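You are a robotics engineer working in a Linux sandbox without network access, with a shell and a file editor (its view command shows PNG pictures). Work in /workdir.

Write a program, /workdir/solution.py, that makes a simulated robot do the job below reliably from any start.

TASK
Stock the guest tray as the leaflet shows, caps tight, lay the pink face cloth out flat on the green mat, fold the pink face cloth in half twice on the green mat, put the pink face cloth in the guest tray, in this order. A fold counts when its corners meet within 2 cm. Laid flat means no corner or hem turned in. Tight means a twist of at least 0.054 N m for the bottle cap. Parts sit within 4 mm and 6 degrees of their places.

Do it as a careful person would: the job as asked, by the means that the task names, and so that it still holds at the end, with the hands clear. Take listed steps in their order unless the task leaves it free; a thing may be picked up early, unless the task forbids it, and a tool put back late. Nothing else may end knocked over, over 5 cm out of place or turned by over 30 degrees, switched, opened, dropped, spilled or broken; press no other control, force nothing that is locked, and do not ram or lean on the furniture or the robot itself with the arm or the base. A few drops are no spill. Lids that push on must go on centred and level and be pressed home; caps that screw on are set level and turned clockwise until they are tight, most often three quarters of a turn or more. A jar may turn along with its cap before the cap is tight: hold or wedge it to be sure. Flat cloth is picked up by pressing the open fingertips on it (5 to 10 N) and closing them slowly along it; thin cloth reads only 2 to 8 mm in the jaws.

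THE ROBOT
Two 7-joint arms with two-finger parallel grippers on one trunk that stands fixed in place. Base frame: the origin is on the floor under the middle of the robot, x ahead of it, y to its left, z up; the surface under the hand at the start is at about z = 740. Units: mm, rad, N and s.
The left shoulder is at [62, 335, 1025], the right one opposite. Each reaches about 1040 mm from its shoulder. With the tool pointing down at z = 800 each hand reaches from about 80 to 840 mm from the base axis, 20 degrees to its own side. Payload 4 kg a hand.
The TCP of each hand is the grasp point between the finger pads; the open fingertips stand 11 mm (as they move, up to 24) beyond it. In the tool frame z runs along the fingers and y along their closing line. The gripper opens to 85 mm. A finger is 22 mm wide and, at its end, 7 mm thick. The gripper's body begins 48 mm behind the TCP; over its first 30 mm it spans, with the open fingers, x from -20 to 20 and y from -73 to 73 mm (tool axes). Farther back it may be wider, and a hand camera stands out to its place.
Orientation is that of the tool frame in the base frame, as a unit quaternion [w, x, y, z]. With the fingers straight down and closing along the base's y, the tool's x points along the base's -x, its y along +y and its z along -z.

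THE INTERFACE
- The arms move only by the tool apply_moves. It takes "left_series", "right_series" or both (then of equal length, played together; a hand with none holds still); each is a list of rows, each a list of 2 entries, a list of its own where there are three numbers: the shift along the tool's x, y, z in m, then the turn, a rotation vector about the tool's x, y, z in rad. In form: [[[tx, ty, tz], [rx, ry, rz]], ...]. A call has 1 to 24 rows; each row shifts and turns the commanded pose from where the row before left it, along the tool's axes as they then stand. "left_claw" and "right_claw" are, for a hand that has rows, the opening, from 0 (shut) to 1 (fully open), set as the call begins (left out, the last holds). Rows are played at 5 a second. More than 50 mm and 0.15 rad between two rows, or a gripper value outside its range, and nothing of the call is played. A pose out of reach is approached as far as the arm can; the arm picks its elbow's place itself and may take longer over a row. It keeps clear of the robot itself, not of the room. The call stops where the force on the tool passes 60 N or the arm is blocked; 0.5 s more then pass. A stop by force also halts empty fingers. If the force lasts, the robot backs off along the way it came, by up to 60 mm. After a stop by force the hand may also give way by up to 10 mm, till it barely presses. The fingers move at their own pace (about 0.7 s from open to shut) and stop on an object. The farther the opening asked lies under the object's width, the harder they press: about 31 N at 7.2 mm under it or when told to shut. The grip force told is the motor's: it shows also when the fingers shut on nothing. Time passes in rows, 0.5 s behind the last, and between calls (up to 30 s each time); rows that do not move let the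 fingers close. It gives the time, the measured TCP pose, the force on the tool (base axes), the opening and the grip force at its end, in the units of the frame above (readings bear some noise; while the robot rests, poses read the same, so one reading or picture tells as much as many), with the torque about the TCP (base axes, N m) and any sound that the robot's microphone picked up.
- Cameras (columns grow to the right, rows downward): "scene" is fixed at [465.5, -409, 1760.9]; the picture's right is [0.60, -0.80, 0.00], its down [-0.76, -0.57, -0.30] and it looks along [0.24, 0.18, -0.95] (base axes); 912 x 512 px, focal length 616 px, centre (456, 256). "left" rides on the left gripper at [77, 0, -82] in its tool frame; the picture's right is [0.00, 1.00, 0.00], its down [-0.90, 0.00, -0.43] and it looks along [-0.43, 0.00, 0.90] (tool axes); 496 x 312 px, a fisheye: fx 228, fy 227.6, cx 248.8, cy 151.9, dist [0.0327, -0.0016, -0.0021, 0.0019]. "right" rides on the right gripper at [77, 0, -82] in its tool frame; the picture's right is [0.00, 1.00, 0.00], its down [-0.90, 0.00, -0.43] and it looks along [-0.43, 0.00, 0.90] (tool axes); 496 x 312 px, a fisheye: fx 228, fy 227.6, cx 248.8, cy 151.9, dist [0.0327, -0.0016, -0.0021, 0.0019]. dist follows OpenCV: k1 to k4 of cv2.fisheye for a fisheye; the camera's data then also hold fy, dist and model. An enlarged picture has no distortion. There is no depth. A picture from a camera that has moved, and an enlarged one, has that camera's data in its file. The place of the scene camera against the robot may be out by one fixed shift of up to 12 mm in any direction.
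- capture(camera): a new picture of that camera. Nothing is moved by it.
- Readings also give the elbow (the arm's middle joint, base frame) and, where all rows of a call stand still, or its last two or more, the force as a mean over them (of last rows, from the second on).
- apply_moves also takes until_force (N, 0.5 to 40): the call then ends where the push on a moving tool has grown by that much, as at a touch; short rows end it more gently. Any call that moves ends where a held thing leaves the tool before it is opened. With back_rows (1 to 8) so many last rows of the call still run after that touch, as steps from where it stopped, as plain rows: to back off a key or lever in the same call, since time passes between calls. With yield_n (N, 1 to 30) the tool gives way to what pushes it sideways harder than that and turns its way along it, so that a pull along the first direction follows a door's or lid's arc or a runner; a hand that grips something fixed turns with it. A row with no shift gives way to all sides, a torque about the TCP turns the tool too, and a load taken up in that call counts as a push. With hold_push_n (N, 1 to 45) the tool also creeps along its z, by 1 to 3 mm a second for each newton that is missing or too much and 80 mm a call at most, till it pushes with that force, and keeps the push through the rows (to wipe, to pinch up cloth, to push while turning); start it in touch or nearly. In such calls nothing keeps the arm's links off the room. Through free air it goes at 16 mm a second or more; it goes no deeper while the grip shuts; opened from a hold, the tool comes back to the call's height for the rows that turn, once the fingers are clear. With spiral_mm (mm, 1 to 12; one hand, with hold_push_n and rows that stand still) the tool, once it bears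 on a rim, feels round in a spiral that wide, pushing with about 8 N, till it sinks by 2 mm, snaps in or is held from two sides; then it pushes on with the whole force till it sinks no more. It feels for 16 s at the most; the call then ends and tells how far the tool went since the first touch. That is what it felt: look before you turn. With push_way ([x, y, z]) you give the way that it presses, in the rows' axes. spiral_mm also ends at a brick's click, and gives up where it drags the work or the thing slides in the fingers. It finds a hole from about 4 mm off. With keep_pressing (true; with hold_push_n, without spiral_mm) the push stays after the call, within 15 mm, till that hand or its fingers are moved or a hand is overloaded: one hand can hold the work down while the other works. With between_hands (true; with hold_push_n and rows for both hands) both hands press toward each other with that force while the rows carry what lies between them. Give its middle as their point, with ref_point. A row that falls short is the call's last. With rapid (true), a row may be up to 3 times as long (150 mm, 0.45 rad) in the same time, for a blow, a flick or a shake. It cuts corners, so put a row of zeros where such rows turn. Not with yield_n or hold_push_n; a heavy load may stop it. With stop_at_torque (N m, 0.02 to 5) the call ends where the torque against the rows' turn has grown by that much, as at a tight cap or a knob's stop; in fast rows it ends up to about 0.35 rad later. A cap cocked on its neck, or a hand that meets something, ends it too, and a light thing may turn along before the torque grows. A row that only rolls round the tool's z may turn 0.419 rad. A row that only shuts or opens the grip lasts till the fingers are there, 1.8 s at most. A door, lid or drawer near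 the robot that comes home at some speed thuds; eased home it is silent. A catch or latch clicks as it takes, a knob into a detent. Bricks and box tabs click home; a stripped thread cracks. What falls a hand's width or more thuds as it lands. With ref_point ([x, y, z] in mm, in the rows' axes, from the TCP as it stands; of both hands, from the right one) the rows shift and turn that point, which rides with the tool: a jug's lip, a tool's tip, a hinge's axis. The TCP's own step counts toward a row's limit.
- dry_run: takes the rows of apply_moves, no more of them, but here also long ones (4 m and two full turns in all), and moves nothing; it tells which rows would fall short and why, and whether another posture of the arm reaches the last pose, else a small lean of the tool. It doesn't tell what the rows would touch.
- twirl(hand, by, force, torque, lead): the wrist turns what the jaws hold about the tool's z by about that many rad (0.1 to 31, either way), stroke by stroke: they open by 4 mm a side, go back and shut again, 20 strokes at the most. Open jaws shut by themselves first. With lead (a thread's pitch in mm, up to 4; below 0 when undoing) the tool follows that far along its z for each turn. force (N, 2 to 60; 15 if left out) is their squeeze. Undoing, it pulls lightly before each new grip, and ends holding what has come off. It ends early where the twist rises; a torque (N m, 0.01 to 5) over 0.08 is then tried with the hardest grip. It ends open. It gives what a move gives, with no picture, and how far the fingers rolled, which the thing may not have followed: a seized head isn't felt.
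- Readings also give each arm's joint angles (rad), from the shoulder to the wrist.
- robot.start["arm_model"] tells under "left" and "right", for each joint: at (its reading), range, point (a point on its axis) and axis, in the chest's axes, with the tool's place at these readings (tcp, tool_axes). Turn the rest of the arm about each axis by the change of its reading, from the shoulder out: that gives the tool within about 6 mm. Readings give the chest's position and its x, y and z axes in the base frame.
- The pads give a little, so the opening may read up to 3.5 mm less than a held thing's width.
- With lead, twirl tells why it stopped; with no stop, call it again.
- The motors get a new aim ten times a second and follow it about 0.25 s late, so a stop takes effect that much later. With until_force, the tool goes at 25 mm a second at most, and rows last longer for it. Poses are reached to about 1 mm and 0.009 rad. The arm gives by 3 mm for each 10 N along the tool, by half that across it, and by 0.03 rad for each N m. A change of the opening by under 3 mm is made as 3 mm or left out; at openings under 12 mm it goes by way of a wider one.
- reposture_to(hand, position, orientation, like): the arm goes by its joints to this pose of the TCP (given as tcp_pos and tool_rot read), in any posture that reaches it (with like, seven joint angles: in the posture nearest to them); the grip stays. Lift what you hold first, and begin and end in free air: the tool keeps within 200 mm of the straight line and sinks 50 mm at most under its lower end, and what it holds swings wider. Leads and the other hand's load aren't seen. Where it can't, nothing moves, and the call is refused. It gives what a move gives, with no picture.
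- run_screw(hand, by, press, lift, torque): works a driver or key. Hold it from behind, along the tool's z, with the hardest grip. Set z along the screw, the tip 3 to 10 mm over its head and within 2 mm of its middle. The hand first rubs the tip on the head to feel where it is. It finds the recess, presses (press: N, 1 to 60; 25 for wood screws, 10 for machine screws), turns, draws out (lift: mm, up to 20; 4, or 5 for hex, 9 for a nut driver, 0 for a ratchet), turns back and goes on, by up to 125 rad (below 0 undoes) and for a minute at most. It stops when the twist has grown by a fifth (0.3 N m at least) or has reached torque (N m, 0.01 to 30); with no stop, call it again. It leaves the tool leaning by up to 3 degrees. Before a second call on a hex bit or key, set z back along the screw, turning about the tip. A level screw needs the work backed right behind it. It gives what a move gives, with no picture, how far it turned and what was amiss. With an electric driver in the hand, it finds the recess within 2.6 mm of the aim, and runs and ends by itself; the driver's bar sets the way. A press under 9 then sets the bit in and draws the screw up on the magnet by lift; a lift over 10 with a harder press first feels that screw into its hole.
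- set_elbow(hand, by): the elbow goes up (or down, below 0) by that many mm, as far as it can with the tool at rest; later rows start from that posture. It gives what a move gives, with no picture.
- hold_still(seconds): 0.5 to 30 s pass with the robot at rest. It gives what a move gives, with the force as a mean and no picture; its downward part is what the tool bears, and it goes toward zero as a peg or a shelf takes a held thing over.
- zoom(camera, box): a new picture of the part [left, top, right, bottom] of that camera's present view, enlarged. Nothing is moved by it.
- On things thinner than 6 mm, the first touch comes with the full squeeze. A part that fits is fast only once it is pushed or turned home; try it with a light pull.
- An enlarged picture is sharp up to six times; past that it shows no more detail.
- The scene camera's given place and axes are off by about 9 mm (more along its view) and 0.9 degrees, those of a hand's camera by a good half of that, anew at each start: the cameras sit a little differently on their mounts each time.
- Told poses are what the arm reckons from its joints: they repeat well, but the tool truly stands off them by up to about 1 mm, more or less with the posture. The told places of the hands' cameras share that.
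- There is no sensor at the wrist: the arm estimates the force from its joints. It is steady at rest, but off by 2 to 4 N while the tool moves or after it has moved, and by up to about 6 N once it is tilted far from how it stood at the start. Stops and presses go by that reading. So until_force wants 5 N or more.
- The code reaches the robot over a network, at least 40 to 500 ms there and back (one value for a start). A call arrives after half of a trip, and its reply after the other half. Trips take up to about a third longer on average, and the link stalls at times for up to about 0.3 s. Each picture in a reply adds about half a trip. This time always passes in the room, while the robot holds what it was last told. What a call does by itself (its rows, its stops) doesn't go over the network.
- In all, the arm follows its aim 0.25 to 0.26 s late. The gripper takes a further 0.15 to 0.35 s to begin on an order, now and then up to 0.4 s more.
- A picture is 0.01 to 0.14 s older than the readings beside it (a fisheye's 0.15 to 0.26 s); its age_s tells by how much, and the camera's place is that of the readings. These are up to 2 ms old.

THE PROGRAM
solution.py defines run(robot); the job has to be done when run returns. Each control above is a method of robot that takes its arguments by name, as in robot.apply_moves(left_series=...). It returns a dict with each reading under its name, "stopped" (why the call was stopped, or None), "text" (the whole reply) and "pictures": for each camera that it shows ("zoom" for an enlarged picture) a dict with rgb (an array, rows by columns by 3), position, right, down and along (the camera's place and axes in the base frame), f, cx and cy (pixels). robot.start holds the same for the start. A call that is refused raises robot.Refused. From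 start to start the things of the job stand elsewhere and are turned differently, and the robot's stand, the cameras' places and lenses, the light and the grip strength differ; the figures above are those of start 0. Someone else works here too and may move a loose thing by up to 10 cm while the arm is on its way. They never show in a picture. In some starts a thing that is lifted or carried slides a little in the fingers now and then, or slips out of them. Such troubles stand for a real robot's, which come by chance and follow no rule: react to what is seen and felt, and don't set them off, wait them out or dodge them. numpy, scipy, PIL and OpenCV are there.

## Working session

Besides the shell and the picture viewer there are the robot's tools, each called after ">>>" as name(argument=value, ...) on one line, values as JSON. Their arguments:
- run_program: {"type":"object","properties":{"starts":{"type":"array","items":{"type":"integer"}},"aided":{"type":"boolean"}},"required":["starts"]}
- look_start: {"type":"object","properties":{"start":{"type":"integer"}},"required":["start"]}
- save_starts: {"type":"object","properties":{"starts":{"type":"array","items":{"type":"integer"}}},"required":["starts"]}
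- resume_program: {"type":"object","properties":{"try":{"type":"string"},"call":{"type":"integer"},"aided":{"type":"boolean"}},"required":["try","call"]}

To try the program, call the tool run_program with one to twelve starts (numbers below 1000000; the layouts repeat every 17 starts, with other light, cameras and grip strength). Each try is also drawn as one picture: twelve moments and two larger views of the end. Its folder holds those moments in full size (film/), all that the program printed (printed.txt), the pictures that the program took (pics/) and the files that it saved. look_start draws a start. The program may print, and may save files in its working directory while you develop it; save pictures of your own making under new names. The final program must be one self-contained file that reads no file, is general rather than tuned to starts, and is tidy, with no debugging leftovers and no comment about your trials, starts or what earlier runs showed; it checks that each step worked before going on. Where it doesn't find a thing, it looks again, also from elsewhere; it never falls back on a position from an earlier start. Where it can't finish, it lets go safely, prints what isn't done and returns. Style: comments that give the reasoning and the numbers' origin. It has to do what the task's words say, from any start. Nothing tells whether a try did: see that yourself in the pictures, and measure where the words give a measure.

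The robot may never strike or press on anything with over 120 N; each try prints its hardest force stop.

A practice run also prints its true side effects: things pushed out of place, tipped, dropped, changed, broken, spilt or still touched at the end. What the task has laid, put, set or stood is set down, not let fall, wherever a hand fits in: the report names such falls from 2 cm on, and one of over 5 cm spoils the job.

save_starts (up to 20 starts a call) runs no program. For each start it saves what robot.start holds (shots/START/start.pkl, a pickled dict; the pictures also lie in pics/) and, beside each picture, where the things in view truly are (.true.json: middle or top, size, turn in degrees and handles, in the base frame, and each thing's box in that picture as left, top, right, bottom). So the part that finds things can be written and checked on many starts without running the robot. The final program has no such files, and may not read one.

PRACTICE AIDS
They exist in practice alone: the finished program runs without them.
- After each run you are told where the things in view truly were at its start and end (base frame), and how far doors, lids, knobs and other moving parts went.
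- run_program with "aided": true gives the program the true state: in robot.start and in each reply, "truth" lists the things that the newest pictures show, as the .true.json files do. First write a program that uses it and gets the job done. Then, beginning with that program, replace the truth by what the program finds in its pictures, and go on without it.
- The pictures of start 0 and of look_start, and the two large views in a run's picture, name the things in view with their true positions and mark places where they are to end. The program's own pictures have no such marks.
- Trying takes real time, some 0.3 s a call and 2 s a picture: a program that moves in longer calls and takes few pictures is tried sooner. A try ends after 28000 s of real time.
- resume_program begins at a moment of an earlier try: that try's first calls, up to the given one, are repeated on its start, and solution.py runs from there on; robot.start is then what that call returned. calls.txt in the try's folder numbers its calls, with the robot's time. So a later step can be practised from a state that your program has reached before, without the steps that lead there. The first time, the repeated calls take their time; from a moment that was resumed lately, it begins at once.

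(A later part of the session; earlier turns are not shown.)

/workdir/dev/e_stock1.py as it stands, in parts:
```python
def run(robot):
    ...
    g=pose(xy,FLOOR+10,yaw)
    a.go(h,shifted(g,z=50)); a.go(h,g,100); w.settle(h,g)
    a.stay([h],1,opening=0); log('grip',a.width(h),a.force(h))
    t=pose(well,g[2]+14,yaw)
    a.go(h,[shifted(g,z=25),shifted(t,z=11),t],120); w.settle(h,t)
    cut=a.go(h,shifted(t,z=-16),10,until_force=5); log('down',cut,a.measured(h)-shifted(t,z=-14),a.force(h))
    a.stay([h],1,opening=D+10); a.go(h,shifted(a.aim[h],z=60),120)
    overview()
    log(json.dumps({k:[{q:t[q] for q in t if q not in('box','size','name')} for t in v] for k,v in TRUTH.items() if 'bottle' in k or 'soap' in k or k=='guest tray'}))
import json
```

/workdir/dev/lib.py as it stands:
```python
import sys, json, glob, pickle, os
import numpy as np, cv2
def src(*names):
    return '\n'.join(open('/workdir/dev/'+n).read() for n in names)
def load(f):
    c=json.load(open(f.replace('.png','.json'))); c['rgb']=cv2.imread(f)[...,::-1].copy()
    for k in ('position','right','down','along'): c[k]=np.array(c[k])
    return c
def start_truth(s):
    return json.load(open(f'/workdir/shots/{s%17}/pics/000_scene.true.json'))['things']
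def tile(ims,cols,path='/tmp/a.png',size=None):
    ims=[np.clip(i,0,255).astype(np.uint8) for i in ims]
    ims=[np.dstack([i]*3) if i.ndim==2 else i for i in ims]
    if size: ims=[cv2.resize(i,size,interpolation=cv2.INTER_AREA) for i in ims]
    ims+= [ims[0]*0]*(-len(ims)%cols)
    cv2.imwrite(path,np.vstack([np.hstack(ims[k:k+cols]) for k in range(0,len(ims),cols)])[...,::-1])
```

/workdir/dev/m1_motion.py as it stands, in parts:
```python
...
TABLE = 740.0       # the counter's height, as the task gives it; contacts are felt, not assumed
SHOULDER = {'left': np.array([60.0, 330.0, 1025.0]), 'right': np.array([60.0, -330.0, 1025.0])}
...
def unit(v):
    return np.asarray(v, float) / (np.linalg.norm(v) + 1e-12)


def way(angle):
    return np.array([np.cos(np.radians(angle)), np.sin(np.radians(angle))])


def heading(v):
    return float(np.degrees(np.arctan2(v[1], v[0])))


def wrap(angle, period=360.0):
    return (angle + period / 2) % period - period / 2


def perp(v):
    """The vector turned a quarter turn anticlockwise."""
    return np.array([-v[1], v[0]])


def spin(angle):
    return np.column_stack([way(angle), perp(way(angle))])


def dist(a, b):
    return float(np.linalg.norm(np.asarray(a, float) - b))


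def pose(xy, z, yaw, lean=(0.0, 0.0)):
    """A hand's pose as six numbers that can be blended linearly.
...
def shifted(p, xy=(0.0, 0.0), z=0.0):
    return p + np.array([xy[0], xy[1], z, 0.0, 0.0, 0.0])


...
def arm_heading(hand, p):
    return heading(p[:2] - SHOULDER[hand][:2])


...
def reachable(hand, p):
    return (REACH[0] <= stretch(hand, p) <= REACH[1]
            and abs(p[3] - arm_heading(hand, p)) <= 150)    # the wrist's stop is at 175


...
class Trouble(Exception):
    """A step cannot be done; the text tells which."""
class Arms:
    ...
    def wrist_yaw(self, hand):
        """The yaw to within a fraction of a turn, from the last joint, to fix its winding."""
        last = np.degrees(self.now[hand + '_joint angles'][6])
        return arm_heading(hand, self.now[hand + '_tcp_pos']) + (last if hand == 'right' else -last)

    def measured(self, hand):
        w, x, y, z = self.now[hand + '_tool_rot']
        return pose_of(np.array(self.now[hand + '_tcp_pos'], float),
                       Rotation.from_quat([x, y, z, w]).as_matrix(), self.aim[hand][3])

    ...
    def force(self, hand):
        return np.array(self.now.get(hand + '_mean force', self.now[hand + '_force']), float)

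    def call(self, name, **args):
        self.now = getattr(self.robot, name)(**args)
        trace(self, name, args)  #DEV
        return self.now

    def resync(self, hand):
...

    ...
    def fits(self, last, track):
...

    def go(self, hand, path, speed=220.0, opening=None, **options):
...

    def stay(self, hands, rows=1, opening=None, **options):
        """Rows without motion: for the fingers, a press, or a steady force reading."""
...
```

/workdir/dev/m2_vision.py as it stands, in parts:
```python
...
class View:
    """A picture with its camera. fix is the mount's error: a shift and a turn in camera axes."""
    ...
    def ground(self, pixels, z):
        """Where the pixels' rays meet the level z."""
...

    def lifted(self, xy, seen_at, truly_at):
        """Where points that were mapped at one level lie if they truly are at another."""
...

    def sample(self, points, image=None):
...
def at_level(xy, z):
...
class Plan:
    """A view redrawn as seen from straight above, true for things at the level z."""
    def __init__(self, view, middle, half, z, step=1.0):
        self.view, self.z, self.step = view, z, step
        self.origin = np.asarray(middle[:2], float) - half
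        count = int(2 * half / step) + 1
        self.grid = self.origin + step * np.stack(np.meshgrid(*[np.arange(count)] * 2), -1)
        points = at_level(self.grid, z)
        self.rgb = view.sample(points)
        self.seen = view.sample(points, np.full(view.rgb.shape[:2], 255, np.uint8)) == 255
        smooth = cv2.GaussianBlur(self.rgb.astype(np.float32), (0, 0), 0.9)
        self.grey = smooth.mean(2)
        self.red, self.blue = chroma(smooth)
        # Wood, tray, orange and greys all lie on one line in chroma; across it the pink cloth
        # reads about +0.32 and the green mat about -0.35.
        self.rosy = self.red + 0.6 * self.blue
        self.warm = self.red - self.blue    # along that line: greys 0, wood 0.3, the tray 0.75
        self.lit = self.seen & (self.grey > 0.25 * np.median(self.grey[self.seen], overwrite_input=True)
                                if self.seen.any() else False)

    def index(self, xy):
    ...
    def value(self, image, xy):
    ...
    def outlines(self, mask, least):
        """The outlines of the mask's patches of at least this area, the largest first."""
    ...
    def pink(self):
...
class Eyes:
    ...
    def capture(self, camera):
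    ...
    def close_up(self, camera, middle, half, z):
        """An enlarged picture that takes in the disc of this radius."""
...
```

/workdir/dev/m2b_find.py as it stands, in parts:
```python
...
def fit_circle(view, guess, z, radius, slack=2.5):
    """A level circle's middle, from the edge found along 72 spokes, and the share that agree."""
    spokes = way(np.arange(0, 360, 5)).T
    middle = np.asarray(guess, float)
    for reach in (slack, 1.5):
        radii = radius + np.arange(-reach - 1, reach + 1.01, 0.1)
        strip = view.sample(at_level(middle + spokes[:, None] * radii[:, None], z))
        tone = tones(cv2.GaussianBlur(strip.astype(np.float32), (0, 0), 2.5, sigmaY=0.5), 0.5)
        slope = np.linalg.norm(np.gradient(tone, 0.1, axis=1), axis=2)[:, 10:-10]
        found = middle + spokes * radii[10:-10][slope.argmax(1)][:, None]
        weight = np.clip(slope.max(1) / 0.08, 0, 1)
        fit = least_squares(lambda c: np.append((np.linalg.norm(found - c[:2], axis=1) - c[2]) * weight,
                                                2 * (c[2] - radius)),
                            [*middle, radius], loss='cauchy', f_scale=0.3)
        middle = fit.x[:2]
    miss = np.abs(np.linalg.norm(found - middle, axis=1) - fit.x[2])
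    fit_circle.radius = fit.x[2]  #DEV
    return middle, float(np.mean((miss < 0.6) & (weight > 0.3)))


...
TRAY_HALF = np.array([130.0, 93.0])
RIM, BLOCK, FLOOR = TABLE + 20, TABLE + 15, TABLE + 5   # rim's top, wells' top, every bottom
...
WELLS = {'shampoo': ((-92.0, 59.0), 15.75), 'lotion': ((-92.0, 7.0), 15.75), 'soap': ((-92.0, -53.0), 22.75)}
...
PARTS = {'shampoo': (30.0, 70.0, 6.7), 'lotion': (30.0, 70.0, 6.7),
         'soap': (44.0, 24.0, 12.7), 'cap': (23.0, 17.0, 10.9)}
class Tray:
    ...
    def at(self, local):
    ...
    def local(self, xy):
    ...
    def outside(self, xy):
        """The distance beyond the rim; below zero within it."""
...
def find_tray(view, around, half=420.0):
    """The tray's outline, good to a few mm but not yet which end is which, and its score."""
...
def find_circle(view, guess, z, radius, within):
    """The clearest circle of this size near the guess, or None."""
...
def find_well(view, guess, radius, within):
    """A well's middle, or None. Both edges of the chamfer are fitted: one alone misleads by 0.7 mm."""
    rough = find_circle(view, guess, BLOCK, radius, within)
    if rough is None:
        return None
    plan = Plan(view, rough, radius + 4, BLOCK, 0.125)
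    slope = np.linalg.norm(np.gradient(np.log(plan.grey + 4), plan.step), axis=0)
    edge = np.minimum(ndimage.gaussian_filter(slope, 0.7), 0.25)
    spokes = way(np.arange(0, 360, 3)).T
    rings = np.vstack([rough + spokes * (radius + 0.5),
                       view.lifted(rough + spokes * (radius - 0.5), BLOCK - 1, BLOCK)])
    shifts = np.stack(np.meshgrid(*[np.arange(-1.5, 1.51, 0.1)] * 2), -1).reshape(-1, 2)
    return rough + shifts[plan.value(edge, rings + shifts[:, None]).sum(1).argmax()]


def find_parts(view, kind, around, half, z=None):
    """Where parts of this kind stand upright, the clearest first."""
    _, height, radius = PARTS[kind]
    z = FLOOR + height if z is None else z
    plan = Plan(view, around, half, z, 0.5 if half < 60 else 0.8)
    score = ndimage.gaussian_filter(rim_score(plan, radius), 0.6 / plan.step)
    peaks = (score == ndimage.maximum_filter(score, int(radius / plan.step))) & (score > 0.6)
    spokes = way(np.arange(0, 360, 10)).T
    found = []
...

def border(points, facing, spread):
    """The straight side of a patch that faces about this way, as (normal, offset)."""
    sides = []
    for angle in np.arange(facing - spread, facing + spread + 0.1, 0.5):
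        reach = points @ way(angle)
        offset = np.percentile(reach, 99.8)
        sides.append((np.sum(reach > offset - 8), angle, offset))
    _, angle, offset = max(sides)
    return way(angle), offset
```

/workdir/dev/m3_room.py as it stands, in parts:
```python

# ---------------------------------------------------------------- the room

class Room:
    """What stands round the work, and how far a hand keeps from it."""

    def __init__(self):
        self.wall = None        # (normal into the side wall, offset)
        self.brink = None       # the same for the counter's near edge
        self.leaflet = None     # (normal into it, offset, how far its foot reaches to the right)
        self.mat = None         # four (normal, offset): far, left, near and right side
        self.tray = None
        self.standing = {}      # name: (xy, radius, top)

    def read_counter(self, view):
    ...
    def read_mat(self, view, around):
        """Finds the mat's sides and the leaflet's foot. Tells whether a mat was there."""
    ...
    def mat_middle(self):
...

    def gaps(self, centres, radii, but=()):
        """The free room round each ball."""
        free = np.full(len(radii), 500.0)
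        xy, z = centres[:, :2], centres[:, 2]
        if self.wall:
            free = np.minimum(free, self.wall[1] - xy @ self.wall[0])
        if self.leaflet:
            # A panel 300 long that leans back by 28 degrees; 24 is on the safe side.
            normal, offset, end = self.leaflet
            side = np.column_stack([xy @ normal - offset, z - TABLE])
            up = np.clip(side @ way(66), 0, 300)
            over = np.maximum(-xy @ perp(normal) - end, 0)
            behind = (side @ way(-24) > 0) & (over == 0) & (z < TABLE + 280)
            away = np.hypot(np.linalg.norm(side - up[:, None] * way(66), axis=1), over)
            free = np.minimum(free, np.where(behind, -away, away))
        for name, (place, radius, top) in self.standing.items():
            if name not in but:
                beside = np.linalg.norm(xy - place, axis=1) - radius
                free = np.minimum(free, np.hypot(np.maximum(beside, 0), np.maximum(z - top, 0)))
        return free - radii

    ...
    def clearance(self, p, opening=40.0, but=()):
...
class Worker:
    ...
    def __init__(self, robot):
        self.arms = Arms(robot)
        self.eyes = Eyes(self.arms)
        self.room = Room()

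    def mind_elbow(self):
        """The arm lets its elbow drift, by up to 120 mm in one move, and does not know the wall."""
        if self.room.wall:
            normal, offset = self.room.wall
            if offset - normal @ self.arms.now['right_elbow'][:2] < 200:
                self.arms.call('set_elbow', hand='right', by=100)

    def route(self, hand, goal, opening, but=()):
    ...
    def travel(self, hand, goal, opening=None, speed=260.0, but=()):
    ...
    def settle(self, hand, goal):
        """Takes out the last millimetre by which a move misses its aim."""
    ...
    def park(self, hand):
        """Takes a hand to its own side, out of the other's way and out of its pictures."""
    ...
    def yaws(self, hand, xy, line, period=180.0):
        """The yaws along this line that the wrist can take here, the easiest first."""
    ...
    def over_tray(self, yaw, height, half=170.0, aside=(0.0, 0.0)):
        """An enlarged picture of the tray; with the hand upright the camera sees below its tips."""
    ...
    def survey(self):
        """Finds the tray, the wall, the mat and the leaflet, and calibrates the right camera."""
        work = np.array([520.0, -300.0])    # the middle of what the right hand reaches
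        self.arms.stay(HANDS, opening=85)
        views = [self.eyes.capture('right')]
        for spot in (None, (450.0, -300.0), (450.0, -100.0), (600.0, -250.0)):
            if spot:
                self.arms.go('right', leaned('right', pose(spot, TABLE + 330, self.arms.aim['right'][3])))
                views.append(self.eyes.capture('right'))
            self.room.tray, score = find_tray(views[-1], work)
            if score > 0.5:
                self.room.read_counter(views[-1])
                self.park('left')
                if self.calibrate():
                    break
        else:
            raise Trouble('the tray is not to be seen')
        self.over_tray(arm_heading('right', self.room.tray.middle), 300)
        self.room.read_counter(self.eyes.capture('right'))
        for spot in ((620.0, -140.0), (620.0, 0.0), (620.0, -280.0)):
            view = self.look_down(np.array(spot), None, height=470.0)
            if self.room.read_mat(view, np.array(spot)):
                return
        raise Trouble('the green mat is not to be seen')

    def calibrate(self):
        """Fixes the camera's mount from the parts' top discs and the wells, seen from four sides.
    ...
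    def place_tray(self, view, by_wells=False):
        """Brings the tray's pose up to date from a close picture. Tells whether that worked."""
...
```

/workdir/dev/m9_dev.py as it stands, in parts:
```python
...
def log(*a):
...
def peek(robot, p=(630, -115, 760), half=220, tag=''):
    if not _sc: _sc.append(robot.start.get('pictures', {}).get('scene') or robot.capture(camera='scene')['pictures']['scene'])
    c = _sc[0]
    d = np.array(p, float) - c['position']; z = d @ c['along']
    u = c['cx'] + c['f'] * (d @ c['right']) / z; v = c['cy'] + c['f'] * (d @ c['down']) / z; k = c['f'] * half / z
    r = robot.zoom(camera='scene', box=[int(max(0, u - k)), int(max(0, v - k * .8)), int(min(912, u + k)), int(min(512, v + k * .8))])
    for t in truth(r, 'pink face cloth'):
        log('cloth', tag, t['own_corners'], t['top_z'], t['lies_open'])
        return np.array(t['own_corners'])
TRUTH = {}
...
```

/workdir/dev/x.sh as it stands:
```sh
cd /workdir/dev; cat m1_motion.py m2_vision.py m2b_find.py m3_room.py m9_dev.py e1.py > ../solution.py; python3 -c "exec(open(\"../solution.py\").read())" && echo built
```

View /tmp/a.png

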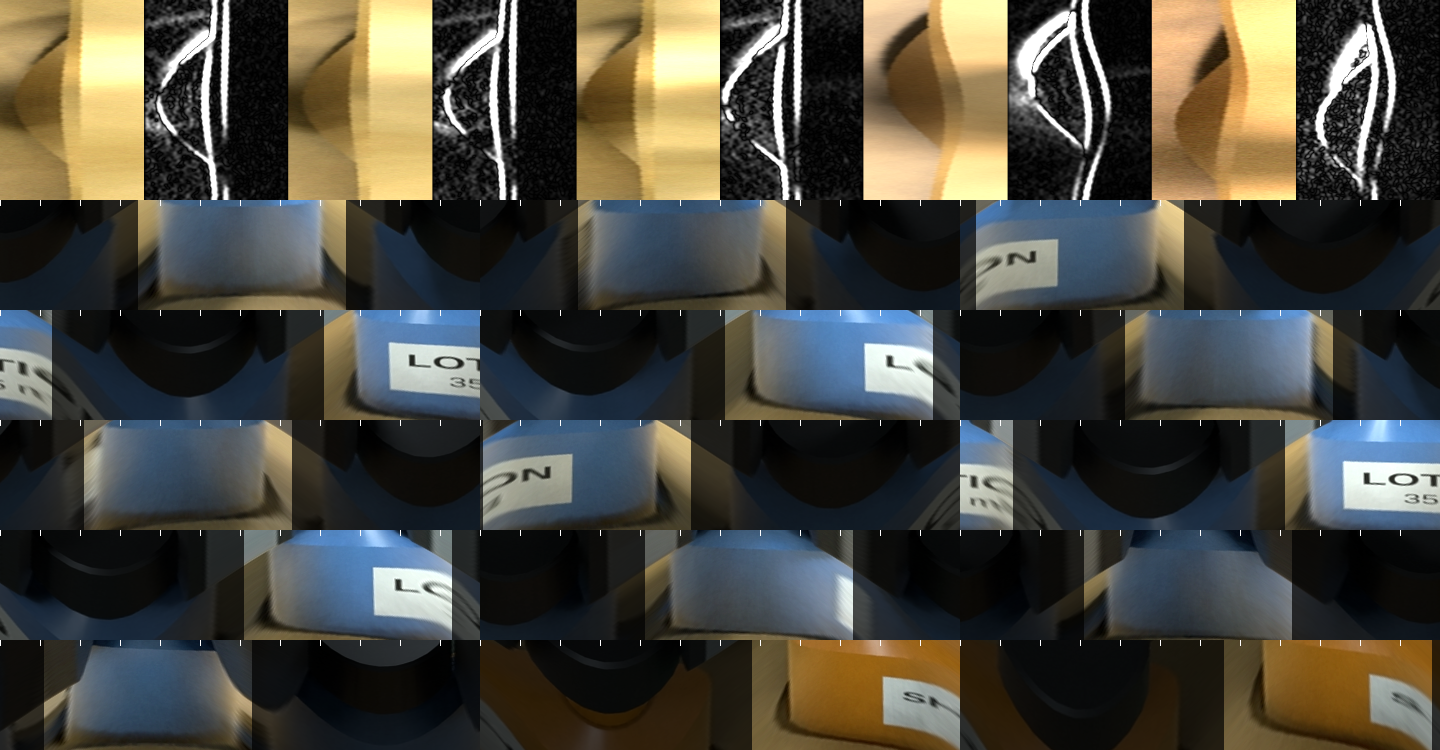

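```bash
cd /workdir && python3 - <<'E'
s=open('dev/m2b_find.py').read()
s=s.replace("""    edge = np.minimum(ndimage.gaussian_filter(slope, 0.7), 0.25)
""","""    edge = np.log(ndimage.gaussian_filter(slope, 0.7) + 0.03)
    edge -= ndimage.gaussian_filter(edge, 0.5 / plan.step)      # thin lines count, shadows do not
""")
s=s.replace("def border(points,", '''def find_label(views, xy):
    """The heading of the label on a standing bottle, or None. It is 140 wide and 22 to 46 up."""
    around = np.arange(360.0)
    wall = np.array([at_level(xy + PARTS['lotion'][0] / 2 * way(around).T, TABLE + z) for z in range(25, 45)])
    steps, counts = np.zeros(360), np.zeros(360)
    for view in views:
        # The label is white, so its weakest colour is strong; the upper quartile skips the print.
        white = np.log(np.percentile(view.sample(wall).min(2), 75, axis=0) + 4)
        facing = np.abs(wrap(around - heading(view.place[:2] - xy))) < 50
        steps += facing * (np.roll(white, -3) - np.roll(white, 3))
        counts += facing
    steps = ndimage.gaussian_filter1d(steps / np.maximum(counts, 1), 2.0, mode='wrap')
    score = np.roll(steps, 70) - np.roll(steps, -70)
    find_label.score = score.max(), np.roll(steps, 70)[score.argmax()]  #DEV
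    return float(around[score.argmax()]) if score.max() > 0.4 else None


def border(points,''')
open('dev/m2b_find.py','w').write(s)
E
cat > /tmp/t1.py <<'E'
import sys; sys.path.insert(0,'/workdir/dev')
from lib import *
exec(src('m1_motion.py','m2_vision.py','m2b_find.py'))
fix={0:[1.1,-.4,-.1,-.2,.3,.1],11:[2.1,8.3,-3.9,.1,.3,.1],22:[0,2.2,-5.4,.2,.2,.1]}
ims=[]
for s,n,r in ((22,6,15.75),(22,10,15.75),(22,24,22.75),(0,6,15.75),(0,10,15.75),(11,6,15.75),(11,-4,22.75),(11,-3,22.75)):
    fs=sorted(glob.glob(f'runs/021_start{s}/pics/*zoom.png'))
    f=fs[n]
    v=View(load(f),np.array(fix[s]))
    g=v.ground(np.array(v.rgb.shape[1::-1])/2,BLOCK)
    m=find_well(v,g,r,6); print(f,m)
    if m is None: continue
    sp=way(np.arange(0,360,1)).T; radii=np.arange(r-2.5,r+2.5,.05)
    st=v.sample(at_level(m+sp[:,None]*radii[:,None],BLOCK)).astype(np.float32)
    t=np.log(cv2.GaussianBlur(st,(0,0),2).mean(2)+4); gr=np.abs(np.gradient(t,.05,axis=1))
    g3=np.dstack([gr*400]*3); g3[::4,[40,60]]=(255,0,0)
    ims+= [st*160/st.mean(),g3]
tile(ims,len(ims))
fs=sorted(glob.glob('runs/022_start22/pics/*zoom.png'))
V=[View(load(f),np.array(fix[22])) for f in fs]
for idx in ((5,8,11,14),(6,9,12,14),(0,3,5,7),(7,9,11,13)):
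    print(find_label([V[i] for i in idx],np.array([556.5,-279.5])),find_label.score)
print(find_label([V[0],V[1]],np.array([556.5,-279.5])),find_label.score)
E
python3 /tmp/t1.py
```

```text
runs/021_start22/pics/037_zoom.png [ 556.09188455 -282.00066143]
runs/021_start22/pics/065_zoom.png [ 607.8494398  -280.68971703]
runs/021_start22/pics/144_zoom.png [ 493.81526001 -281.61868704]
runs/021_start0/pics/033_zoom.png [ 490.5074664  -382.94729448]
runs/021_start0/pics/056_zoom.png [ 441.8863846 -365.3723249]
runs/021_start11/pics/035_zoom.png [ 599.11274377 -616.45731344]
runs/021_start11/pics/145_zoom.png None
runs/021_start11/pics/150_zoom.png [ 650.28063431 -582.54168457]
179.0 (np.float64(1.1765621611255557), np.float64(0.7382693150413175))
180.0 (np.float64(1.2489359237963051), np.float64(0.5630636527487033))
181.0 (np.float64(1.0852907246752832), np.float64(0.6765542181247319))
180.0 (np.float64(1.3277900394693316), np.float64(0.7616702949433334))
None (np.float64(0.08302506531637238), np.float64(0.0))
```

View /tmp/a.png

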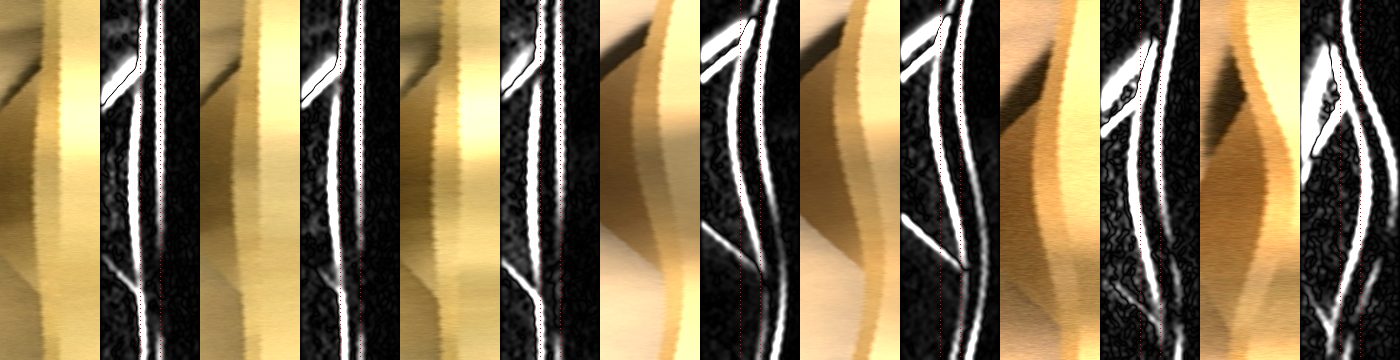

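```bash
cd /workdir && python3 - <<'E'
s=open('dev/m2b_find.py').read()
a=s.index("    rings = np.vstack([rough"); b=s.index("def find_parts(view,")
s=s[:a]+'''    shifts = np.stack(np.meshgrid(*[np.arange(-1.6, 1.61, 0.1)] * 2), -1).reshape(-1, 2)
    scores = []
    for r in radius + np.arange(-0.45, 1.0, 0.15):      # wells differ in their play
        rings = np.vstack([rough + spokes * (r + 0.5), view.lifted(rough + spokes * (r - 0.5), BLOCK - 1, BLOCK)])
        scores.append(plan.value(edge, rings + shifts[:, None]).sum(1))
    find_well.r = radius - 0.45 + 0.15 * np.max(scores, 1).argmax()  #DEV
    return rough + shifts[np.max(scores, 0).argmax()]


'''+s[b:]
s=s.replace("""    spokes = way(np.arange(0, 360, 3)).T
    shifts""","""    spokes = way(np.arange(0, 360, 5)).T
    shifts""")
open('dev/m2b_find.py','w').write(s)
E
sed -i 's/print(f,m)/print(f,m,find_well.r)/' /tmp/t1.py; python3 /tmp/t1.py | head -8
```

```text
runs/021_start22/pics/037_zoom.png [ 556.09188455 -282.00066143] 15.75
runs/021_start22/pics/065_zoom.png [ 607.8494398  -280.68971703] 15.75
runs/021_start22/pics/144_zoom.png [ 493.81526001 -281.61868704] 22.75
runs/021_start0/pics/033_zoom.png [ 490.7074664  -383.54729448] 16.2
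runs/021_start0/pics/056_zoom.png [ 441.7863846 -366.0723249] 16.35
runs/021_start11/pics/035_zoom.png [ 599.61274377 -616.75731344] 16.2
runs/021_start11/pics/145_zoom.png None 16.2
runs/021_start11/pics/150_zoom.png [ 649.78063431 -582.34168457] 22.6
```

View /tmp/a.png

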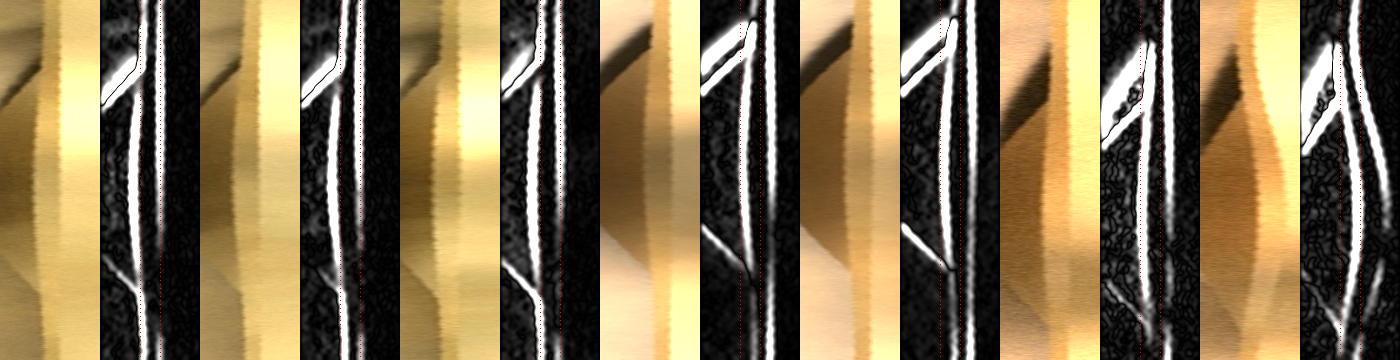

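```bash
cd /workdir && sed -i 's/np.arange(-1.6, 1.61, 0.1)/np.arange(-2.4, 2.41, 0.12)/; s/plan = Plan(view, rough, radius + 4, BLOCK, 0.125)/plan = Plan(view, rough, radius + 5, BLOCK, 0.125)/' dev/m2b_find.py && python3 /tmp/t1.py | head -8; python3 - <<'E'
import sys; sys.path.insert(0,'/workdir/dev')
from lib import *
for s in range(17):
    T=start_truth(s); g=lambda n:[t for t in T if t['name']==n]
    import json
    allt=[]
    for cam in ('scene','left','right'):
        allt+=json.load(open(f'/workdir/shots/{s}/pics/000_{cam}.true.json'))['things']
    g=lambda n:([t for t in allt if t['name']==n]+[{}])[0]
    t,m,c,l=g('guest tray'),g('green mat'),g('pink face cloth'),g('guest tray leaflet')
    mm=m.get('top') or m.get('centre')
    print(s,'mat',mm[:2],'tray rel',np.subtract(t['centre'][:2],mm[:2]),t['yaw'],'cloth rel',np.subtract(c['centre'][:2],mm[:2]),'leaf',l.get('centre'),l.get('yaw'))
E
```

```text
runs/021_start22/pics/037_zoom.png [ 556.11188455 -281.98066143] 15.75
runs/021_start22/pics/065_zoom.png [ 607.8694398  -280.78971703] 15.75
runs/021_start22/pics/144_zoom.png [ 493.81526001 -281.57868704] 22.75
runs/021_start0/pics/033_zoom.png [ 490.6474664  -383.52729448] 16.2
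runs/021_start0/pics/056_zoom.png [ 441.7263846 -366.0523249] 16.35
runs/021_start11/pics/035_zoom.png [ 599.53274377 -616.77731344] 16.2
runs/021_start11/pics/145_zoom.png None 16.2
runs/021_start11/pics/150_zoom.png [ 649.12063431 -582.76168457] 23.2
0 mat [640.0, -115.0] tray rel [-110. -185.] 70.0 cloth rel [ 152. -310.] leaf None None
1 mat [640.0, -115.0] tray rel [-179. -264.] -162.0 cloth rel [ 130. -321.] leaf None None
2 mat [690.0, -165.0] tray rel [-145. -218.] 69.0 cloth rel [ 160. -281.] leaf None None
3 mat [640.0, -115.0] tray rel [-132. -244.] -54.0 cloth rel [ 132. -300.] leaf None None
4 mat [640.0, -115.0] tray rel [-187. -316.] -165.0 cloth rel [ 168. -288.] leaf None None
5 mat [640.0, -165.0] tray rel [ -88. -209.] -89.0 cloth rel [ 116. -288.] leaf [932.0, -58.0, 873.0] -101.0
6 mat [640.0, -115.0] tray rel [-186. -222.] 139.0 cloth rel [ 147. -286.] leaf None None
7 mat [640.0, -165.0] tray rel [-108. -193.] 97.0 cloth rel [ 116. -288.] leaf None None
8 mat [640.0, -115.0] tray rel [-157. -296.] -170.0 cloth rel [  85. -320.] leaf None None
9 mat [640.0, -115.0] tray rel [ -99. -209.] -171.0 cloth rel [ 149. -264.] leaf None None
10 mat [640.0, -115.0] tray rel [-155. -292.] 104.0 cloth rel [ 166. -290.] leaf None None
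11 mat [690.0, -215.0] tray rel [-135. -321.] 124.0 cloth rel [ 148. -298.] leaf None None
12 mat [640.0, -115.0] tray rel [-145. -296.] 33.0 cloth rel [ 112. -243.] leaf None None
13 mat [640.0, -115.0] tray rel [-153. -275.] 56.0 cloth rel [ 131. -323.] leaf None None
14 mat [640.0, -115.0] tray rel [-190. -244.] 151.0 cloth rel [ 179. -265.] leaf None None
15 mat [640.0, -215.0] tray rel [-158. -253.] 98.0 cloth rel [ 132. -318.] leaf None None
16 mat [640.0, -115.0] tray rel [-158. -300.] -126.0 cloth rel [ 108. -306.] leaf None None
```

```bash
cd /workdir && python3 - <<'E'
s=open('dev/m1_motion.py').read()
s+='''
    def roll(self, hand, by, step=20.0, **options):
        """Turns a hand about its own axis, anticlockwise from above; such rows may be longer."""
        count = min(int(np.ceil(abs(by) / step)), self.ROWS)
        rows = [[[0, 0, 0], [0, 0, -np.radians(by) / count]]] * count
        cut = self.call('apply_moves', **{hand + '_series': rows}, **options)['stopped']
        self.aim[hand][3] += by
        if cut or options:
            self.aim[hand][3] = self.wrist_yaw(hand)
            self.resync(hand)
        return cut
'''
open('dev/m1_motion.py','w').write(s)

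s=open('dev/m3_room.py').read()
s=s.replace('''        self.standing = {}      # name: (xy, radius, top)
''','''        self.heap = None        # the cloth's outline
        self.standing = []      # (xy, radius, top) of the tray's parts
''')
s=s.replace("def gaps(self, centres, radii, but=()):\n        \"\"\"The free room round each ball.\"\"\"","def gaps(self, centres, radii, but=()):\n        \"\"\"The free room round each ball; parts that stand at the places in but are left out.\"\"\"")
s=s.replace('''        for name, (place, radius, top) in self.standing.items():
            if name not in but:
''','''        for place, radius, top in self.standing:
            if all(dist(place, spot) > 12 for spot in but):
''')
s=s.replace('''    def gaps(self''','''    def bed(self):
        """Where the flat cloth's middle is to lie: on the mat, away from the tray and the leaflet."""
        ahead, left = self.mat[0][0], self.mat[1][0]
        for forward in range(18, -40, -3):
            middle = self.mat_middle() + forward * ahead + 10 * left
            hem = middle + (HALF + 5) * ahead + np.linspace(-HALF, HALF, 9)[:, None] * left
            if self.gaps(at_level(hem, TABLE), np.zeros(9), [p for p, _, _ in self.standing]).min() > 14:
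                break
        return middle

    def gaps(self''')
s=s.replace('''            if offset - normal @ self.arms.now['right_elbow'][:2] < 200:
                self.arms.call('set_elbow', hand='right', by=100)
''','''            elbow = self.arms.now['right_elbow']
            if offset - normal @ elbow[:2] < 190 and (self.topped is None or dist(elbow, self.topped) > 40):
                self.topped = self.arms.call('set_elbow', hand='right', by=100)['right_elbow']
''')
s=s.replace('''        self.room = Room()
''','''        self.room = Room()
        self.topped = None      # where the right elbow was when it was last raised
''')
s=s.replace('''            if self.room.read_mat(view, np.array(spot)):
                return
''','''            if self.room.read_mat(view, np.array(spot)):
                plan = Plan(view, self.room.mat_middle() - (0, 150), 450.0, TABLE + 5, 2.0)
                self.room.heap = next(iter(plan.outlines(plan.pink(), 3000)), None)
                return
''')
s=s.replace("# ---------------------------------------------------------------- the room\n","# ---------------------------------------------------------------- the room\n\nHALF = 141.5        # half the side of the flat cloth's outline, measured in pictures\n\n")
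open('dev/m3_room.py','w').write(s)
E
cat > dev/m4_stock.py <<'E'


# ---------------------------------------------------------------- stocking the tray

BOTTLES = ('lotion', 'shampoo')     # the lotion stands in the shampoo's way to its well
# How far above a part's foot the shut fingertips go: clear of the tray's rim at the wells,
# and on a cap clear of the bottle's shoulder.
GRIP_AT = {'shampoo': 27.0, 'lotion': 27.0, 'soap': 12.0, 'cap': 4.0}
CAP_ON = FLOOR + 64.5               # the foot of a cap that rests on its neck, as felt


class Stocker(Worker):
    """Everything that the right hand does at the tray."""

    def __init__(self, robot):
        super().__init__(robot)
        self.seated, self.capped = set(), set()
        self.loose = {}         # kind: [(xy, level of its foot)]
        self.tray_home = None   # where the tray stood before it was first moved

    def overview(self, turn=0.0, height=180.0):
        """Brings the tray and its loose parts up to date."""
        room = self.room
        for _ in range(5):
            old = room.tray
            view = self.over_tray(arm_heading('right', old.middle) + turn, height, height - 10)
            if not self.place_tray(view):
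                turn = wrap(turn + 50, 200)
                self.over_tray(arm_heading('right', old.middle) + turn, 300)
                tray, score = find_tray(self.eyes.capture('right'), old.middle)
                if score > 0.45:
                    room.tray = Tray(tray.middle, old.yaw + wrap(tray.yaw - old.yaw, 180))
            elif dist(old.middle, room.tray.middle) < 25:
                break
        else:
            raise Trouble('the tray is no longer to be seen')
        tray = room.tray
        room.standing = [(tray.well(kind), PARTS[kind][0] / 2, CAP_ON + 17 if kind in self.capped
                          else FLOOR + PARTS[kind][1]) for kind in self.seated]
        for kind, (width, tall, _) in PARTS.items():
            self.loose[kind] = []
            for xy in [] if kind in self.seated else find_parts(view, kind, tray.middle, height - 10):
                foot = FLOOR if tray.outside(xy) < 0 else TABLE
                xy = view.lifted(xy, FLOOR + tall, foot + tall)
                if all(dist(xy, other) > radius + 8 for other, radius, _ in room.standing):
                    self.loose[kind].append((xy, foot))
                    room.standing.append((xy, width / 2, foot + tall))
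        log({k: [tray.local(p).round().tolist() for p, _ in v] for k, v in self.loose.items() if v})  #DEV

    def locate(self, kind):
        """A loose part of this kind, sought from ever higher and from other sides."""
        for turn, height in ((0, 180), (90, 200), (-90, 270), (45, 330)):
            self.overview(turn, height)
            if self.loose[kind]:
                return self.loose[kind][0]
        return None

    # ---- moving the tray

    def nearest_stand(self, fits):
        """The pose nearest to the tray's own that fits and that it can slide to, or None."""
        room, now = self.room, self.room.tray
        heap = room.heap[::5] if room.heap is not None else np.zeros((1, 2))
        pile = min(20.0, now.outside(heap).min())
        wall = min(6.0, room.wall[1] - (now.corners() @ room.wall[0]).max())
        brink = min(12.0, room.brink[1] - (now.corners() @ room.brink[0]).max())

        def free(tray):
            corners = tray.corners()
            return ((corners @ room.wall[0]).max() <= room.wall[1] - wall + 0.5
                    and (corners @ room.brink[0]).max() <= room.brink[1] - brink + 0.5
                    and tray.outside(heap).min() >= pile - 0.5)

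        shifts = np.arange(-240.0, 241, 10)
        moves = [(x, y, turn) for x in shifts for y in shifts for turn in range(-24, 25, 8)]
        for x, y, turn in sorted(moves, key=lambda m: np.hypot(m[0], m[1]) + 1.5 * abs(m[2])):
            way_there = [Tray(now.middle + share * np.array([x, y]), now.yaw + share * turn)
                         for share in (1.0, 0.7, 0.35)]
            if free(way_there[0]) and fits(way_there[0]) and all(map(free, way_there[1:])):
                return way_there[0]
        return None

    def fits_stocking(self, tray, spare=0.0):
        """The wrist must turn right round over both bottles; the camera stands out by 106."""
        normal, offset = self.room.wall
        wells = [tray.well(kind) for kind in WELLS]
        return (all(offset - xy @ normal > 118 + spare for xy in wells[:2])
                and offset - wells[2] @ normal > 80 + spare
                and all(295 + spare < dist(xy, SHOULDER['right'][:2]) < 680 for xy in wells))

    def fits_folding(self, tray, spare=0.0):
        """The tray must keep off the flat cloth, and its bottles off the hands that fold it."""
        bed = self.room.bed_now
        frame = spin(heading(self.room.mat[0][0]))

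        def off_cloth(points):
            return np.linalg.norm(np.maximum(np.abs((points - bed) @ frame) - HALF, 0), axis=1).min()

        corners = tray.corners()
        rim = np.vstack(np.linspace(corners, np.roll(corners, 1, 0), 14))
        return (off_cloth(rim) > 22 + spare
                and off_cloth(np.array([tray.well(kind) for kind in BOTTLES])) > 85 + spare)

    def make_room(self, fits):
        """Slides the tray as little as will make it fit."""
        for _ in range(3):
            if fits(self.room.tray):
                return
            goal = self.nearest_stand(lambda tray: fits(tray, 8.0))
            if goal is None:
                break
            self.tray_home = self.tray_home or self.room.tray
            self.slide_tray(goal)
        if not fits(self.room.tray, -12.0):
            raise Trouble('the tray could not be moved out of the way')

    def slide_tray(self, goal):
        """Pinches the rim where the hand has most room and draws the tray along."""
        arms, room, tray = self.arms, self.room, self.room.tray
        turn = wrap(goal.yaw - tray.yaw)
        log('slide', goal.middle - tray.middle, turn)  #DEV
        spots = [((x, side * (TRAY_HALF[1] - 2.5)), 0) for x in range(-30, 101, 13) for side in (-1, 1)]
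        spots += [((TRAY_HALF[0] - 2.5, y), 90) for y in range(-60, 61, 15)]
        parts = [place for place, _, _ in room.standing]
        best = (-np.inf, None, None)
        for spot, along in spots:
            for yaw in self.yaws('right', tray.at(spot), tray.yaw + along):
                first, last = pose(tray.at(spot), FLOOR + 4, yaw), pose(goal.at(spot), FLOOR + 4, yaw + turn)
                if reachable('right', first) and reachable('right', last):
                    free = min(room.clearance(first, 24.0), room.clearance(last, 24.0, parts), 14.0)
                    # Drawn along a line through its middle, the tray twists least in the fingers.
                    lever = abs(perp(unit(goal.middle - tray.middle)) @ (first[:2] - tray.middle))
                    best = max(best, (free - 0.03 * lever, first, last), key=lambda b: b[0])
        _, first, last = best
        if first is None:
            raise Trouble('there is no room to take hold of the tray')
        self.travel('right', shifted(first, z=30), opening=24)
        touched = arms.go('right', first, 25, until_force=8)
        if not touched:
            arms.stay(['right'], opening=0)
            if 2 < arms.width('right') < 10:        # the rim is 5 thick
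                arms.go('right', last, 50)
            arms.stay(['right'], opening=24)
        arms.go('right', shifted(arms.aim['right'], z=self.OVER - FLOOR), 150)
        shift = dist(arms.aim['right'][:2], last[:2])
        room.tray = goal if shift < 5 else tray
        self.overview()

    def restore_tray(self):
        """Slides the tray back if it was moved; the folded cloth no longer needs the room."""
        for _ in range(2):
            home, tray = self.tray_home, self.room.tray
            if home is None or (dist(home.middle, tray.middle) < 15 and abs(wrap(home.yaw - tray.yaw)) < 6):
                return
            self.slide_tray(Tray(home.middle - 3 * self.room.wall[0], home.yaw))

    # ---- the parts

    def hover(self, xy, top, yaw, opening):
        """A close picture of the spot between the open fingers, from just over it."""
        self.travel('right', pose(xy - 25 * way(yaw), max(top + 25, CAP_ON + 25), yaw), opening=opening)
        self.arms.stay(['right'])
        return self.eyes.close_up('right', xy, 38.0, top)

    def sight(self, kind, xy, foot, yaw):
        width, tall, _ = PARTS[kind]
        view = self.hover(xy, foot + tall, yaw, width + 15)
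        found = [p for p in find_parts(view, kind, xy, 34.0, foot + tall) if dist(p, xy) < 12]
        log(' sight', kind, found[0] - xy if found else None)  #DEV
        return found[0] if found else None

    def finger_room(self, p, opening):
        """The gap between the fingertips' corners and the tray's rim or its block of wells."""
        corners = [(x, side * (opening / 2 + y)) for x in (-11, 11) for y in (0, 7) for side in (-1, 1)]
        points, tray = p[:2] + np.array(corners) @ spin(p[3]).T, self.room.tray
        if p[2] > RIM + 2:
            return 50.0
        if tray.outside(p[:2]) > 0:
            return tray.outside(points).min()
        return min(-5 - tray.outside(points).max(), tray.local(points)[:, 0].min() + 55)

    def grip_yaw(self, kind, xy, foot, goal):
        """A yaw with room both to take the part and to put it down unturned."""
        room, opening = self.room, PARTS[kind][0] + 15

        def merit(yaw):
            first, last = pose(xy, foot + GRIP_AT[kind], yaw), pose(goal, goal[2] + GRIP_AT[kind], yaw)
            if not (reachable('right', first) and reachable('right', last)):
                return -1000.0
            free = min(room.clearance(first, opening, [xy]), self.finger_room(first, opening),
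                       room.clearance(last, opening - 6, [xy, goal[:2]]), 6.0)
            across = abs(wrap(yaw - room.tray.yaw - 90, 180))   # across the row of wells is best
            return free - 0.02 * across - 0.002 * abs(yaw - arm_heading('right', xy))

        return max(self.yaws('right', xy, room.tray.yaw + 90, 15.0), key=merit)

    def take(self, kind, xy, foot, yaw):
        """Looks once more, then grips the part. Returns the hand's pose, or None."""
        arms, width = self.arms, PARTS[kind][0]
        xy = self.sight(kind, xy, foot, yaw)
        if xy is None:
            return None
        grip = pose(xy, foot + GRIP_AT[kind], yaw)
        level = foot + PARTS[kind][1] + 8
        arms.go('right', [pose(xy, arms.aim['right'][2] - 5, yaw), pose(xy, level, yaw)], 150)
        if not arms.go('right', grip, 25, until_force=8):
            self.settle('right', grip)
            arms.stay(['right'], opening=0)
            if self.holds(kind):
                return grip
        self.leave(width + 15)
        return None

    def holds(self, kind):
        return -4 < self.arms.width('right') - PARTS[kind][0] < 2

    def leave(self, opening):
        arms = self.arms
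        arms.stay(['right'], opening=opening)
        arms.go('right', shifted(arms.aim['right'], z=max(CAP_ON + 30 - arms.aim['right'][2], 10)), 150)

    def carry(self, kind, first, last, rise):
        """Takes a part to this far over its place, as low as the way allows: it may slip."""
        room, radius, but = self.room, PARTS[kind][0] / 2, [first[:2], last[:2]]
        rim = 0 if room.tray.outside(first[:2]) < 0 else RIM + 6 + GRIP_AT[kind]
        lowest = max(last[2] + rise, first[2] + 15, rim)
        for z in lowest + np.array([0, 6, 16, 30, 50, 80]):
            path = [shifted(p, z=z - p[2]) for p in (first, last)]
            line = np.linspace(*path, 25)
            load = room.gaps(line[:, :3] + (0, 0, radius - GRIP_AT[kind] - 6), np.full(25, radius), but)
            if load.min() > 1 and min(room.clearance(p, 2 * radius, but) for p in line) > 2:
                break
        over = shifted(last, z=rise)
        if self.arms.go('right', path + [over], 130):
            return False
        self.settle('right', over)
        return self.holds(kind)

    def lower(self, goal):
        """Lowers the part till it bears; feels for the way in if that is too early."""
        arms = self.arms
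        arms.go('right', shifted(goal, z=-2.5), 10, until_force=6)
        if arms.measured('right')[2] > goal[2] + 3:
            arms.stay(['right'], 3, hold_push_n=8, spiral_mm=3)
        log(' lowered', arms.measured('right') - goal)  #DEV
        return arms.measured('right')[2] < goal[2] + 3

    def put_back(self, kind, first):
        """Stands a part down again where it was taken."""
        arms = self.arms
        arms.go('right', shifted(arms.aim['right'], z=10), 60)
        if self.holds(kind) and self.carry(kind, arms.aim['right'].copy(), first, 15):
            arms.go('right', shifted(first, z=-2.5), 12, until_force=6)
        self.leave(PARTS[kind][0] + 15)

    def in_well(self, kind):
        well = self.room.tray.well(kind)
        for yaw in self.yaws('right', well, self.room.tray.yaw + 90, 90.0)[:2]:
            xy = self.sight(kind, well, FLOOR, yaw)
            if xy is not None and dist(xy, well) < 5:
                return xy
        return None

    def seat(self, kind):
        """Stands a bottle or the soap in its well."""
        room = self.room
        for _ in range(5):
            found = self.locate(kind)
            self.make_room(self.fits_stocking)
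            if not found:
                break
            xy, foot = self.loose[kind][0] if self.loose[kind] else found
            well = room.tray.well(kind)
            if dist(xy, well) > 5:
                yaw = self.grip_yaw(kind, xy, foot, at_level(well, FLOOR))
                well = find_well(self.hover(well, BLOCK, yaw, PARTS[kind][0] + 15), well, WELLS[kind][1], 6.0)
                first = None if well is None else self.take(kind, xy, foot, yaw)
                if first is None:
                    continue
                last = pose(well, FLOOR + GRIP_AT[kind], yaw)
                if not (self.carry(kind, first, last, 14) and self.lower(last)):
                    self.put_back(kind, first)
                    continue
                self.leave(PARTS[kind][0] + 8)
            if self.in_well(kind) is not None:
                self.seated.add(kind)
                return
        raise Trouble(f'the {kind} is not in its well')

    def cap(self, kind):
        """Sets a cap on the bottle and screws it tight."""
        for _ in range(4):
            found = self.locate('cap')
            self.make_room(self.fits_stocking)
            if not found:
                break
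            xy, foot = self.loose['cap'][0] if self.loose['cap'] else found
            well = self.room.tray.well(kind)
            yaw = self.grip_yaw('cap', xy, foot, at_level(well, CAP_ON))
            neck = self.sight(kind, well, FLOOR, yaw)
            first = None if neck is None else self.take('cap', xy, foot, yaw)
            if first is None:
                continue
            last = pose(neck, CAP_ON + GRIP_AT['cap'], yaw)
            if not (self.carry('cap', first, last, 12) and self.lower(last)):
                self.put_back('cap', first)
                continue
            self.arms.stay(['right'], opening=34)
            self.capped.add(kind)
            if self.tighten(neck):
                return
            break
        raise Trouble(f'the cap of the {kind} is not on tight')

    def inspect(self, xy):
        """Winds the wrist back over a capped bottle, looking from four sides.

        Returns the cap's place, the height of its top and the label's heading.
        """
        arms, ahead = self.arms, arm_heading('right', xy)
        arms.go('right', [shifted(arms.aim['right'], z=20), pose(xy, CAP_ON + 28, arms.aim['right'][3])], 120)
        views = []
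        for turn in (-130, -40, 50, 140):
            arms.roll('right', ahead + turn - arms.aim['right'][3])
            arms.stay(['right'])
            views.append(self.eyes.close_up('right', xy, 42.0, FLOOR + 50))
        level = CAP_ON + 15
        seen = [(view, find_circle(view, xy, level, PARTS['cap'][2], 7.0)) for view in views]
        seen = [(view, spot) for view, spot in seen if spot is not None]
        if len(seen) < 2:
            return None
        cap = least_squares(lambda c: np.concatenate([view.lifted(spot, level, c[2]) - c[:2] for view, spot in seen]),
                            [*xy, level], loss='soft_l1', f_scale=0.3).x
        label = find_label(views, cap[:2])
        log(' inspect', len(seen), cap - (*xy, 0), label, [(t['yaw'], t['centre'][2], t['tilt']) for k, v in TRUTH.items() if 'bottle' in k for t in v if dist(t['centre'][:2], xy) < 9])  #DEV
        return None if label is None else (cap[:2], cap[2], label)

    def tighten(self, xy):
        """Screws the cap down under a press till the bottle has to turn along with it.

        The press holds the bottle: its foot takes some 0.008 N m for each newton, so 11 N give
        0.09 N m, well over the 0.054 asked. The bottle is then turned on till its label faces as
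        the leaflet shows.
        """
        arms, home = self.arms, self.room.tray.yaw - 90
        state, tight = self.inspect(xy), False
        for _ in range(8):
            if state is None:
                return False
            xy, top, label = state
            owed = (label - home) % 360
            if tight and min(owed, 360 - owed) <= 4:
                break
            grip = pose(xy, top - 11.5, arms.aim['right'][3])
            arms.go('right', grip, 80)
            self.settle('right', grip)
            arms.stay(['right'], opening=0)
            # The cap slides through the fingers at about 0.7 times the grip force.
            press = 5.0 if tight else float(np.clip(0.58 * arms.now['right_grip_force'], 11, 16))
            arms.stay(['right'], 4, hold_push_n=press, keep_pressing=True)
            arms.roll('right', -(min(owed, 280) if tight else 280), 12.0, hold_push_n=press)
            arms.stay(['right'], opening=34)
            state = self.inspect(xy)
            if state:
                # A thread that runs free leaves the bottle within 5 degrees, and takes the cap down.
                tight = tight or (25 < (label - state[2]) % 360 < 300 and state[1] < CAP_ON + 15.5)
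        return tight

    def stock(self):
        self.overview()
        self.make_room(self.fits_stocking)
        for kind in BOTTLES:
            self.seat(kind)
        for kind in BOTTLES:
            self.cap(kind)
        self.seat('soap')
E
cat > dev/e1.py <<'E'
def run(robot):
    w=Stocker(robot); room=w.room
    w.survey()
    room.bed_now=room.bed(); log('bed',room.bed_now-room.mat_middle(),room.mat_middle())
    try:
        w.stock()
        w.overview()
        w.make_room(w.fits_folding)
        w.park('right')
    except Trouble as e: print(e)
E
sed -i 's/m3_room.py/m3_room.py m4_stock.py/' dev/x.sh; bash dev/x.sh
cat > /tmp/t3.py <<'E'
import sys,time; sys.path.insert(0,'/workdir/dev')
from lib import *
exec(src('m1_motion.py','m2_vision.py','m2b_find.py','m3_room.py','m4_stock.py'))
for s in range(17):
    allt=[]
    for cam in ('scene','left','right'): allt+=json.load(open(f'/workdir/shots/{s}/pics/000_{cam}.true.json'))['things']
    g=lambda n:([t for t in allt if t['name']==n]+[{}])[0]
    t,m,c=g('guest tray'),g('green mat'),g('pink face cloth'); mm=np.array((m.get('top') or m.get('centre'))[:2])
    w=Stocker.__new__(Stocker); w.room=r=Room()
    r.tray=Tray(t['centre'][:2],t['yaw']); r.wall=(way(-90),477-mm[1]); r.brink=(way(180),436-mm[0])
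    r.mat=[(way(a),way(a)@mm+o) for a,o in ((0,180),(90,165),(180,180),(270,165))]
    r.heap=np.array(c['centre'][:2])+way(np.arange(0,360,2)).T*(75,120); r.bed_now=mm+(12,10)
    out=[]; t0=time.time()
    for f in (w.fits_stocking,w.fits_folding):
        if f(r.tray): out.append('-'); continue
        n=w.nearest_stand(lambda t:f(t,8.))
        out.append(None if n is None else ((n.middle-r.tray.middle).tolist(),n.yaw-r.tray.yaw)); r.tray=n or r.tray
    print(s,out,round(time.time()-t0,1))
E
python3 /tmp/t3.py
```

```text
built
0 ['-', ([-40.0, -110.0], 0.0)] 0.4
1 ['-', ([0.0, 0.0], -16.0)] 0.0
2 ['-', ([-30.0, -70.0], 0.0)] 0.2
3 ['-', ([-40.0, -10.0], 24.0)] 0.2
4 ['-', '-'] 0.0
5 ['-', ([0.0, -110.0], 0.0)] 0.3
6 ['-', ([-20.0, -10.0], 0.0)] 0.0
7 ['-', ([0.0, -110.0], 0.0)] 0.3
8 ['-', '-'] 0.0
9 ['-', ([0.0, -50.0], -8.0)] 0.1
10 [([0.0, 50.0], 0.0), ([-40.0, -20.0], 16.0)] 0.2
11 [([0.0, 80.0], 0.0), ([-50.0, -30.0], 0.0)] 0.2
12 ['-', ([0.0, -20.0], 0.0)] 0.1
13 ['-', ([-20.0, -20.0], 0.0)] 0.0
14 ['-', '-'] 0.0
15 ['-', ([0.0, -40.0], -8.0)] 0.1
16 ['-', '-'] 0.0
```

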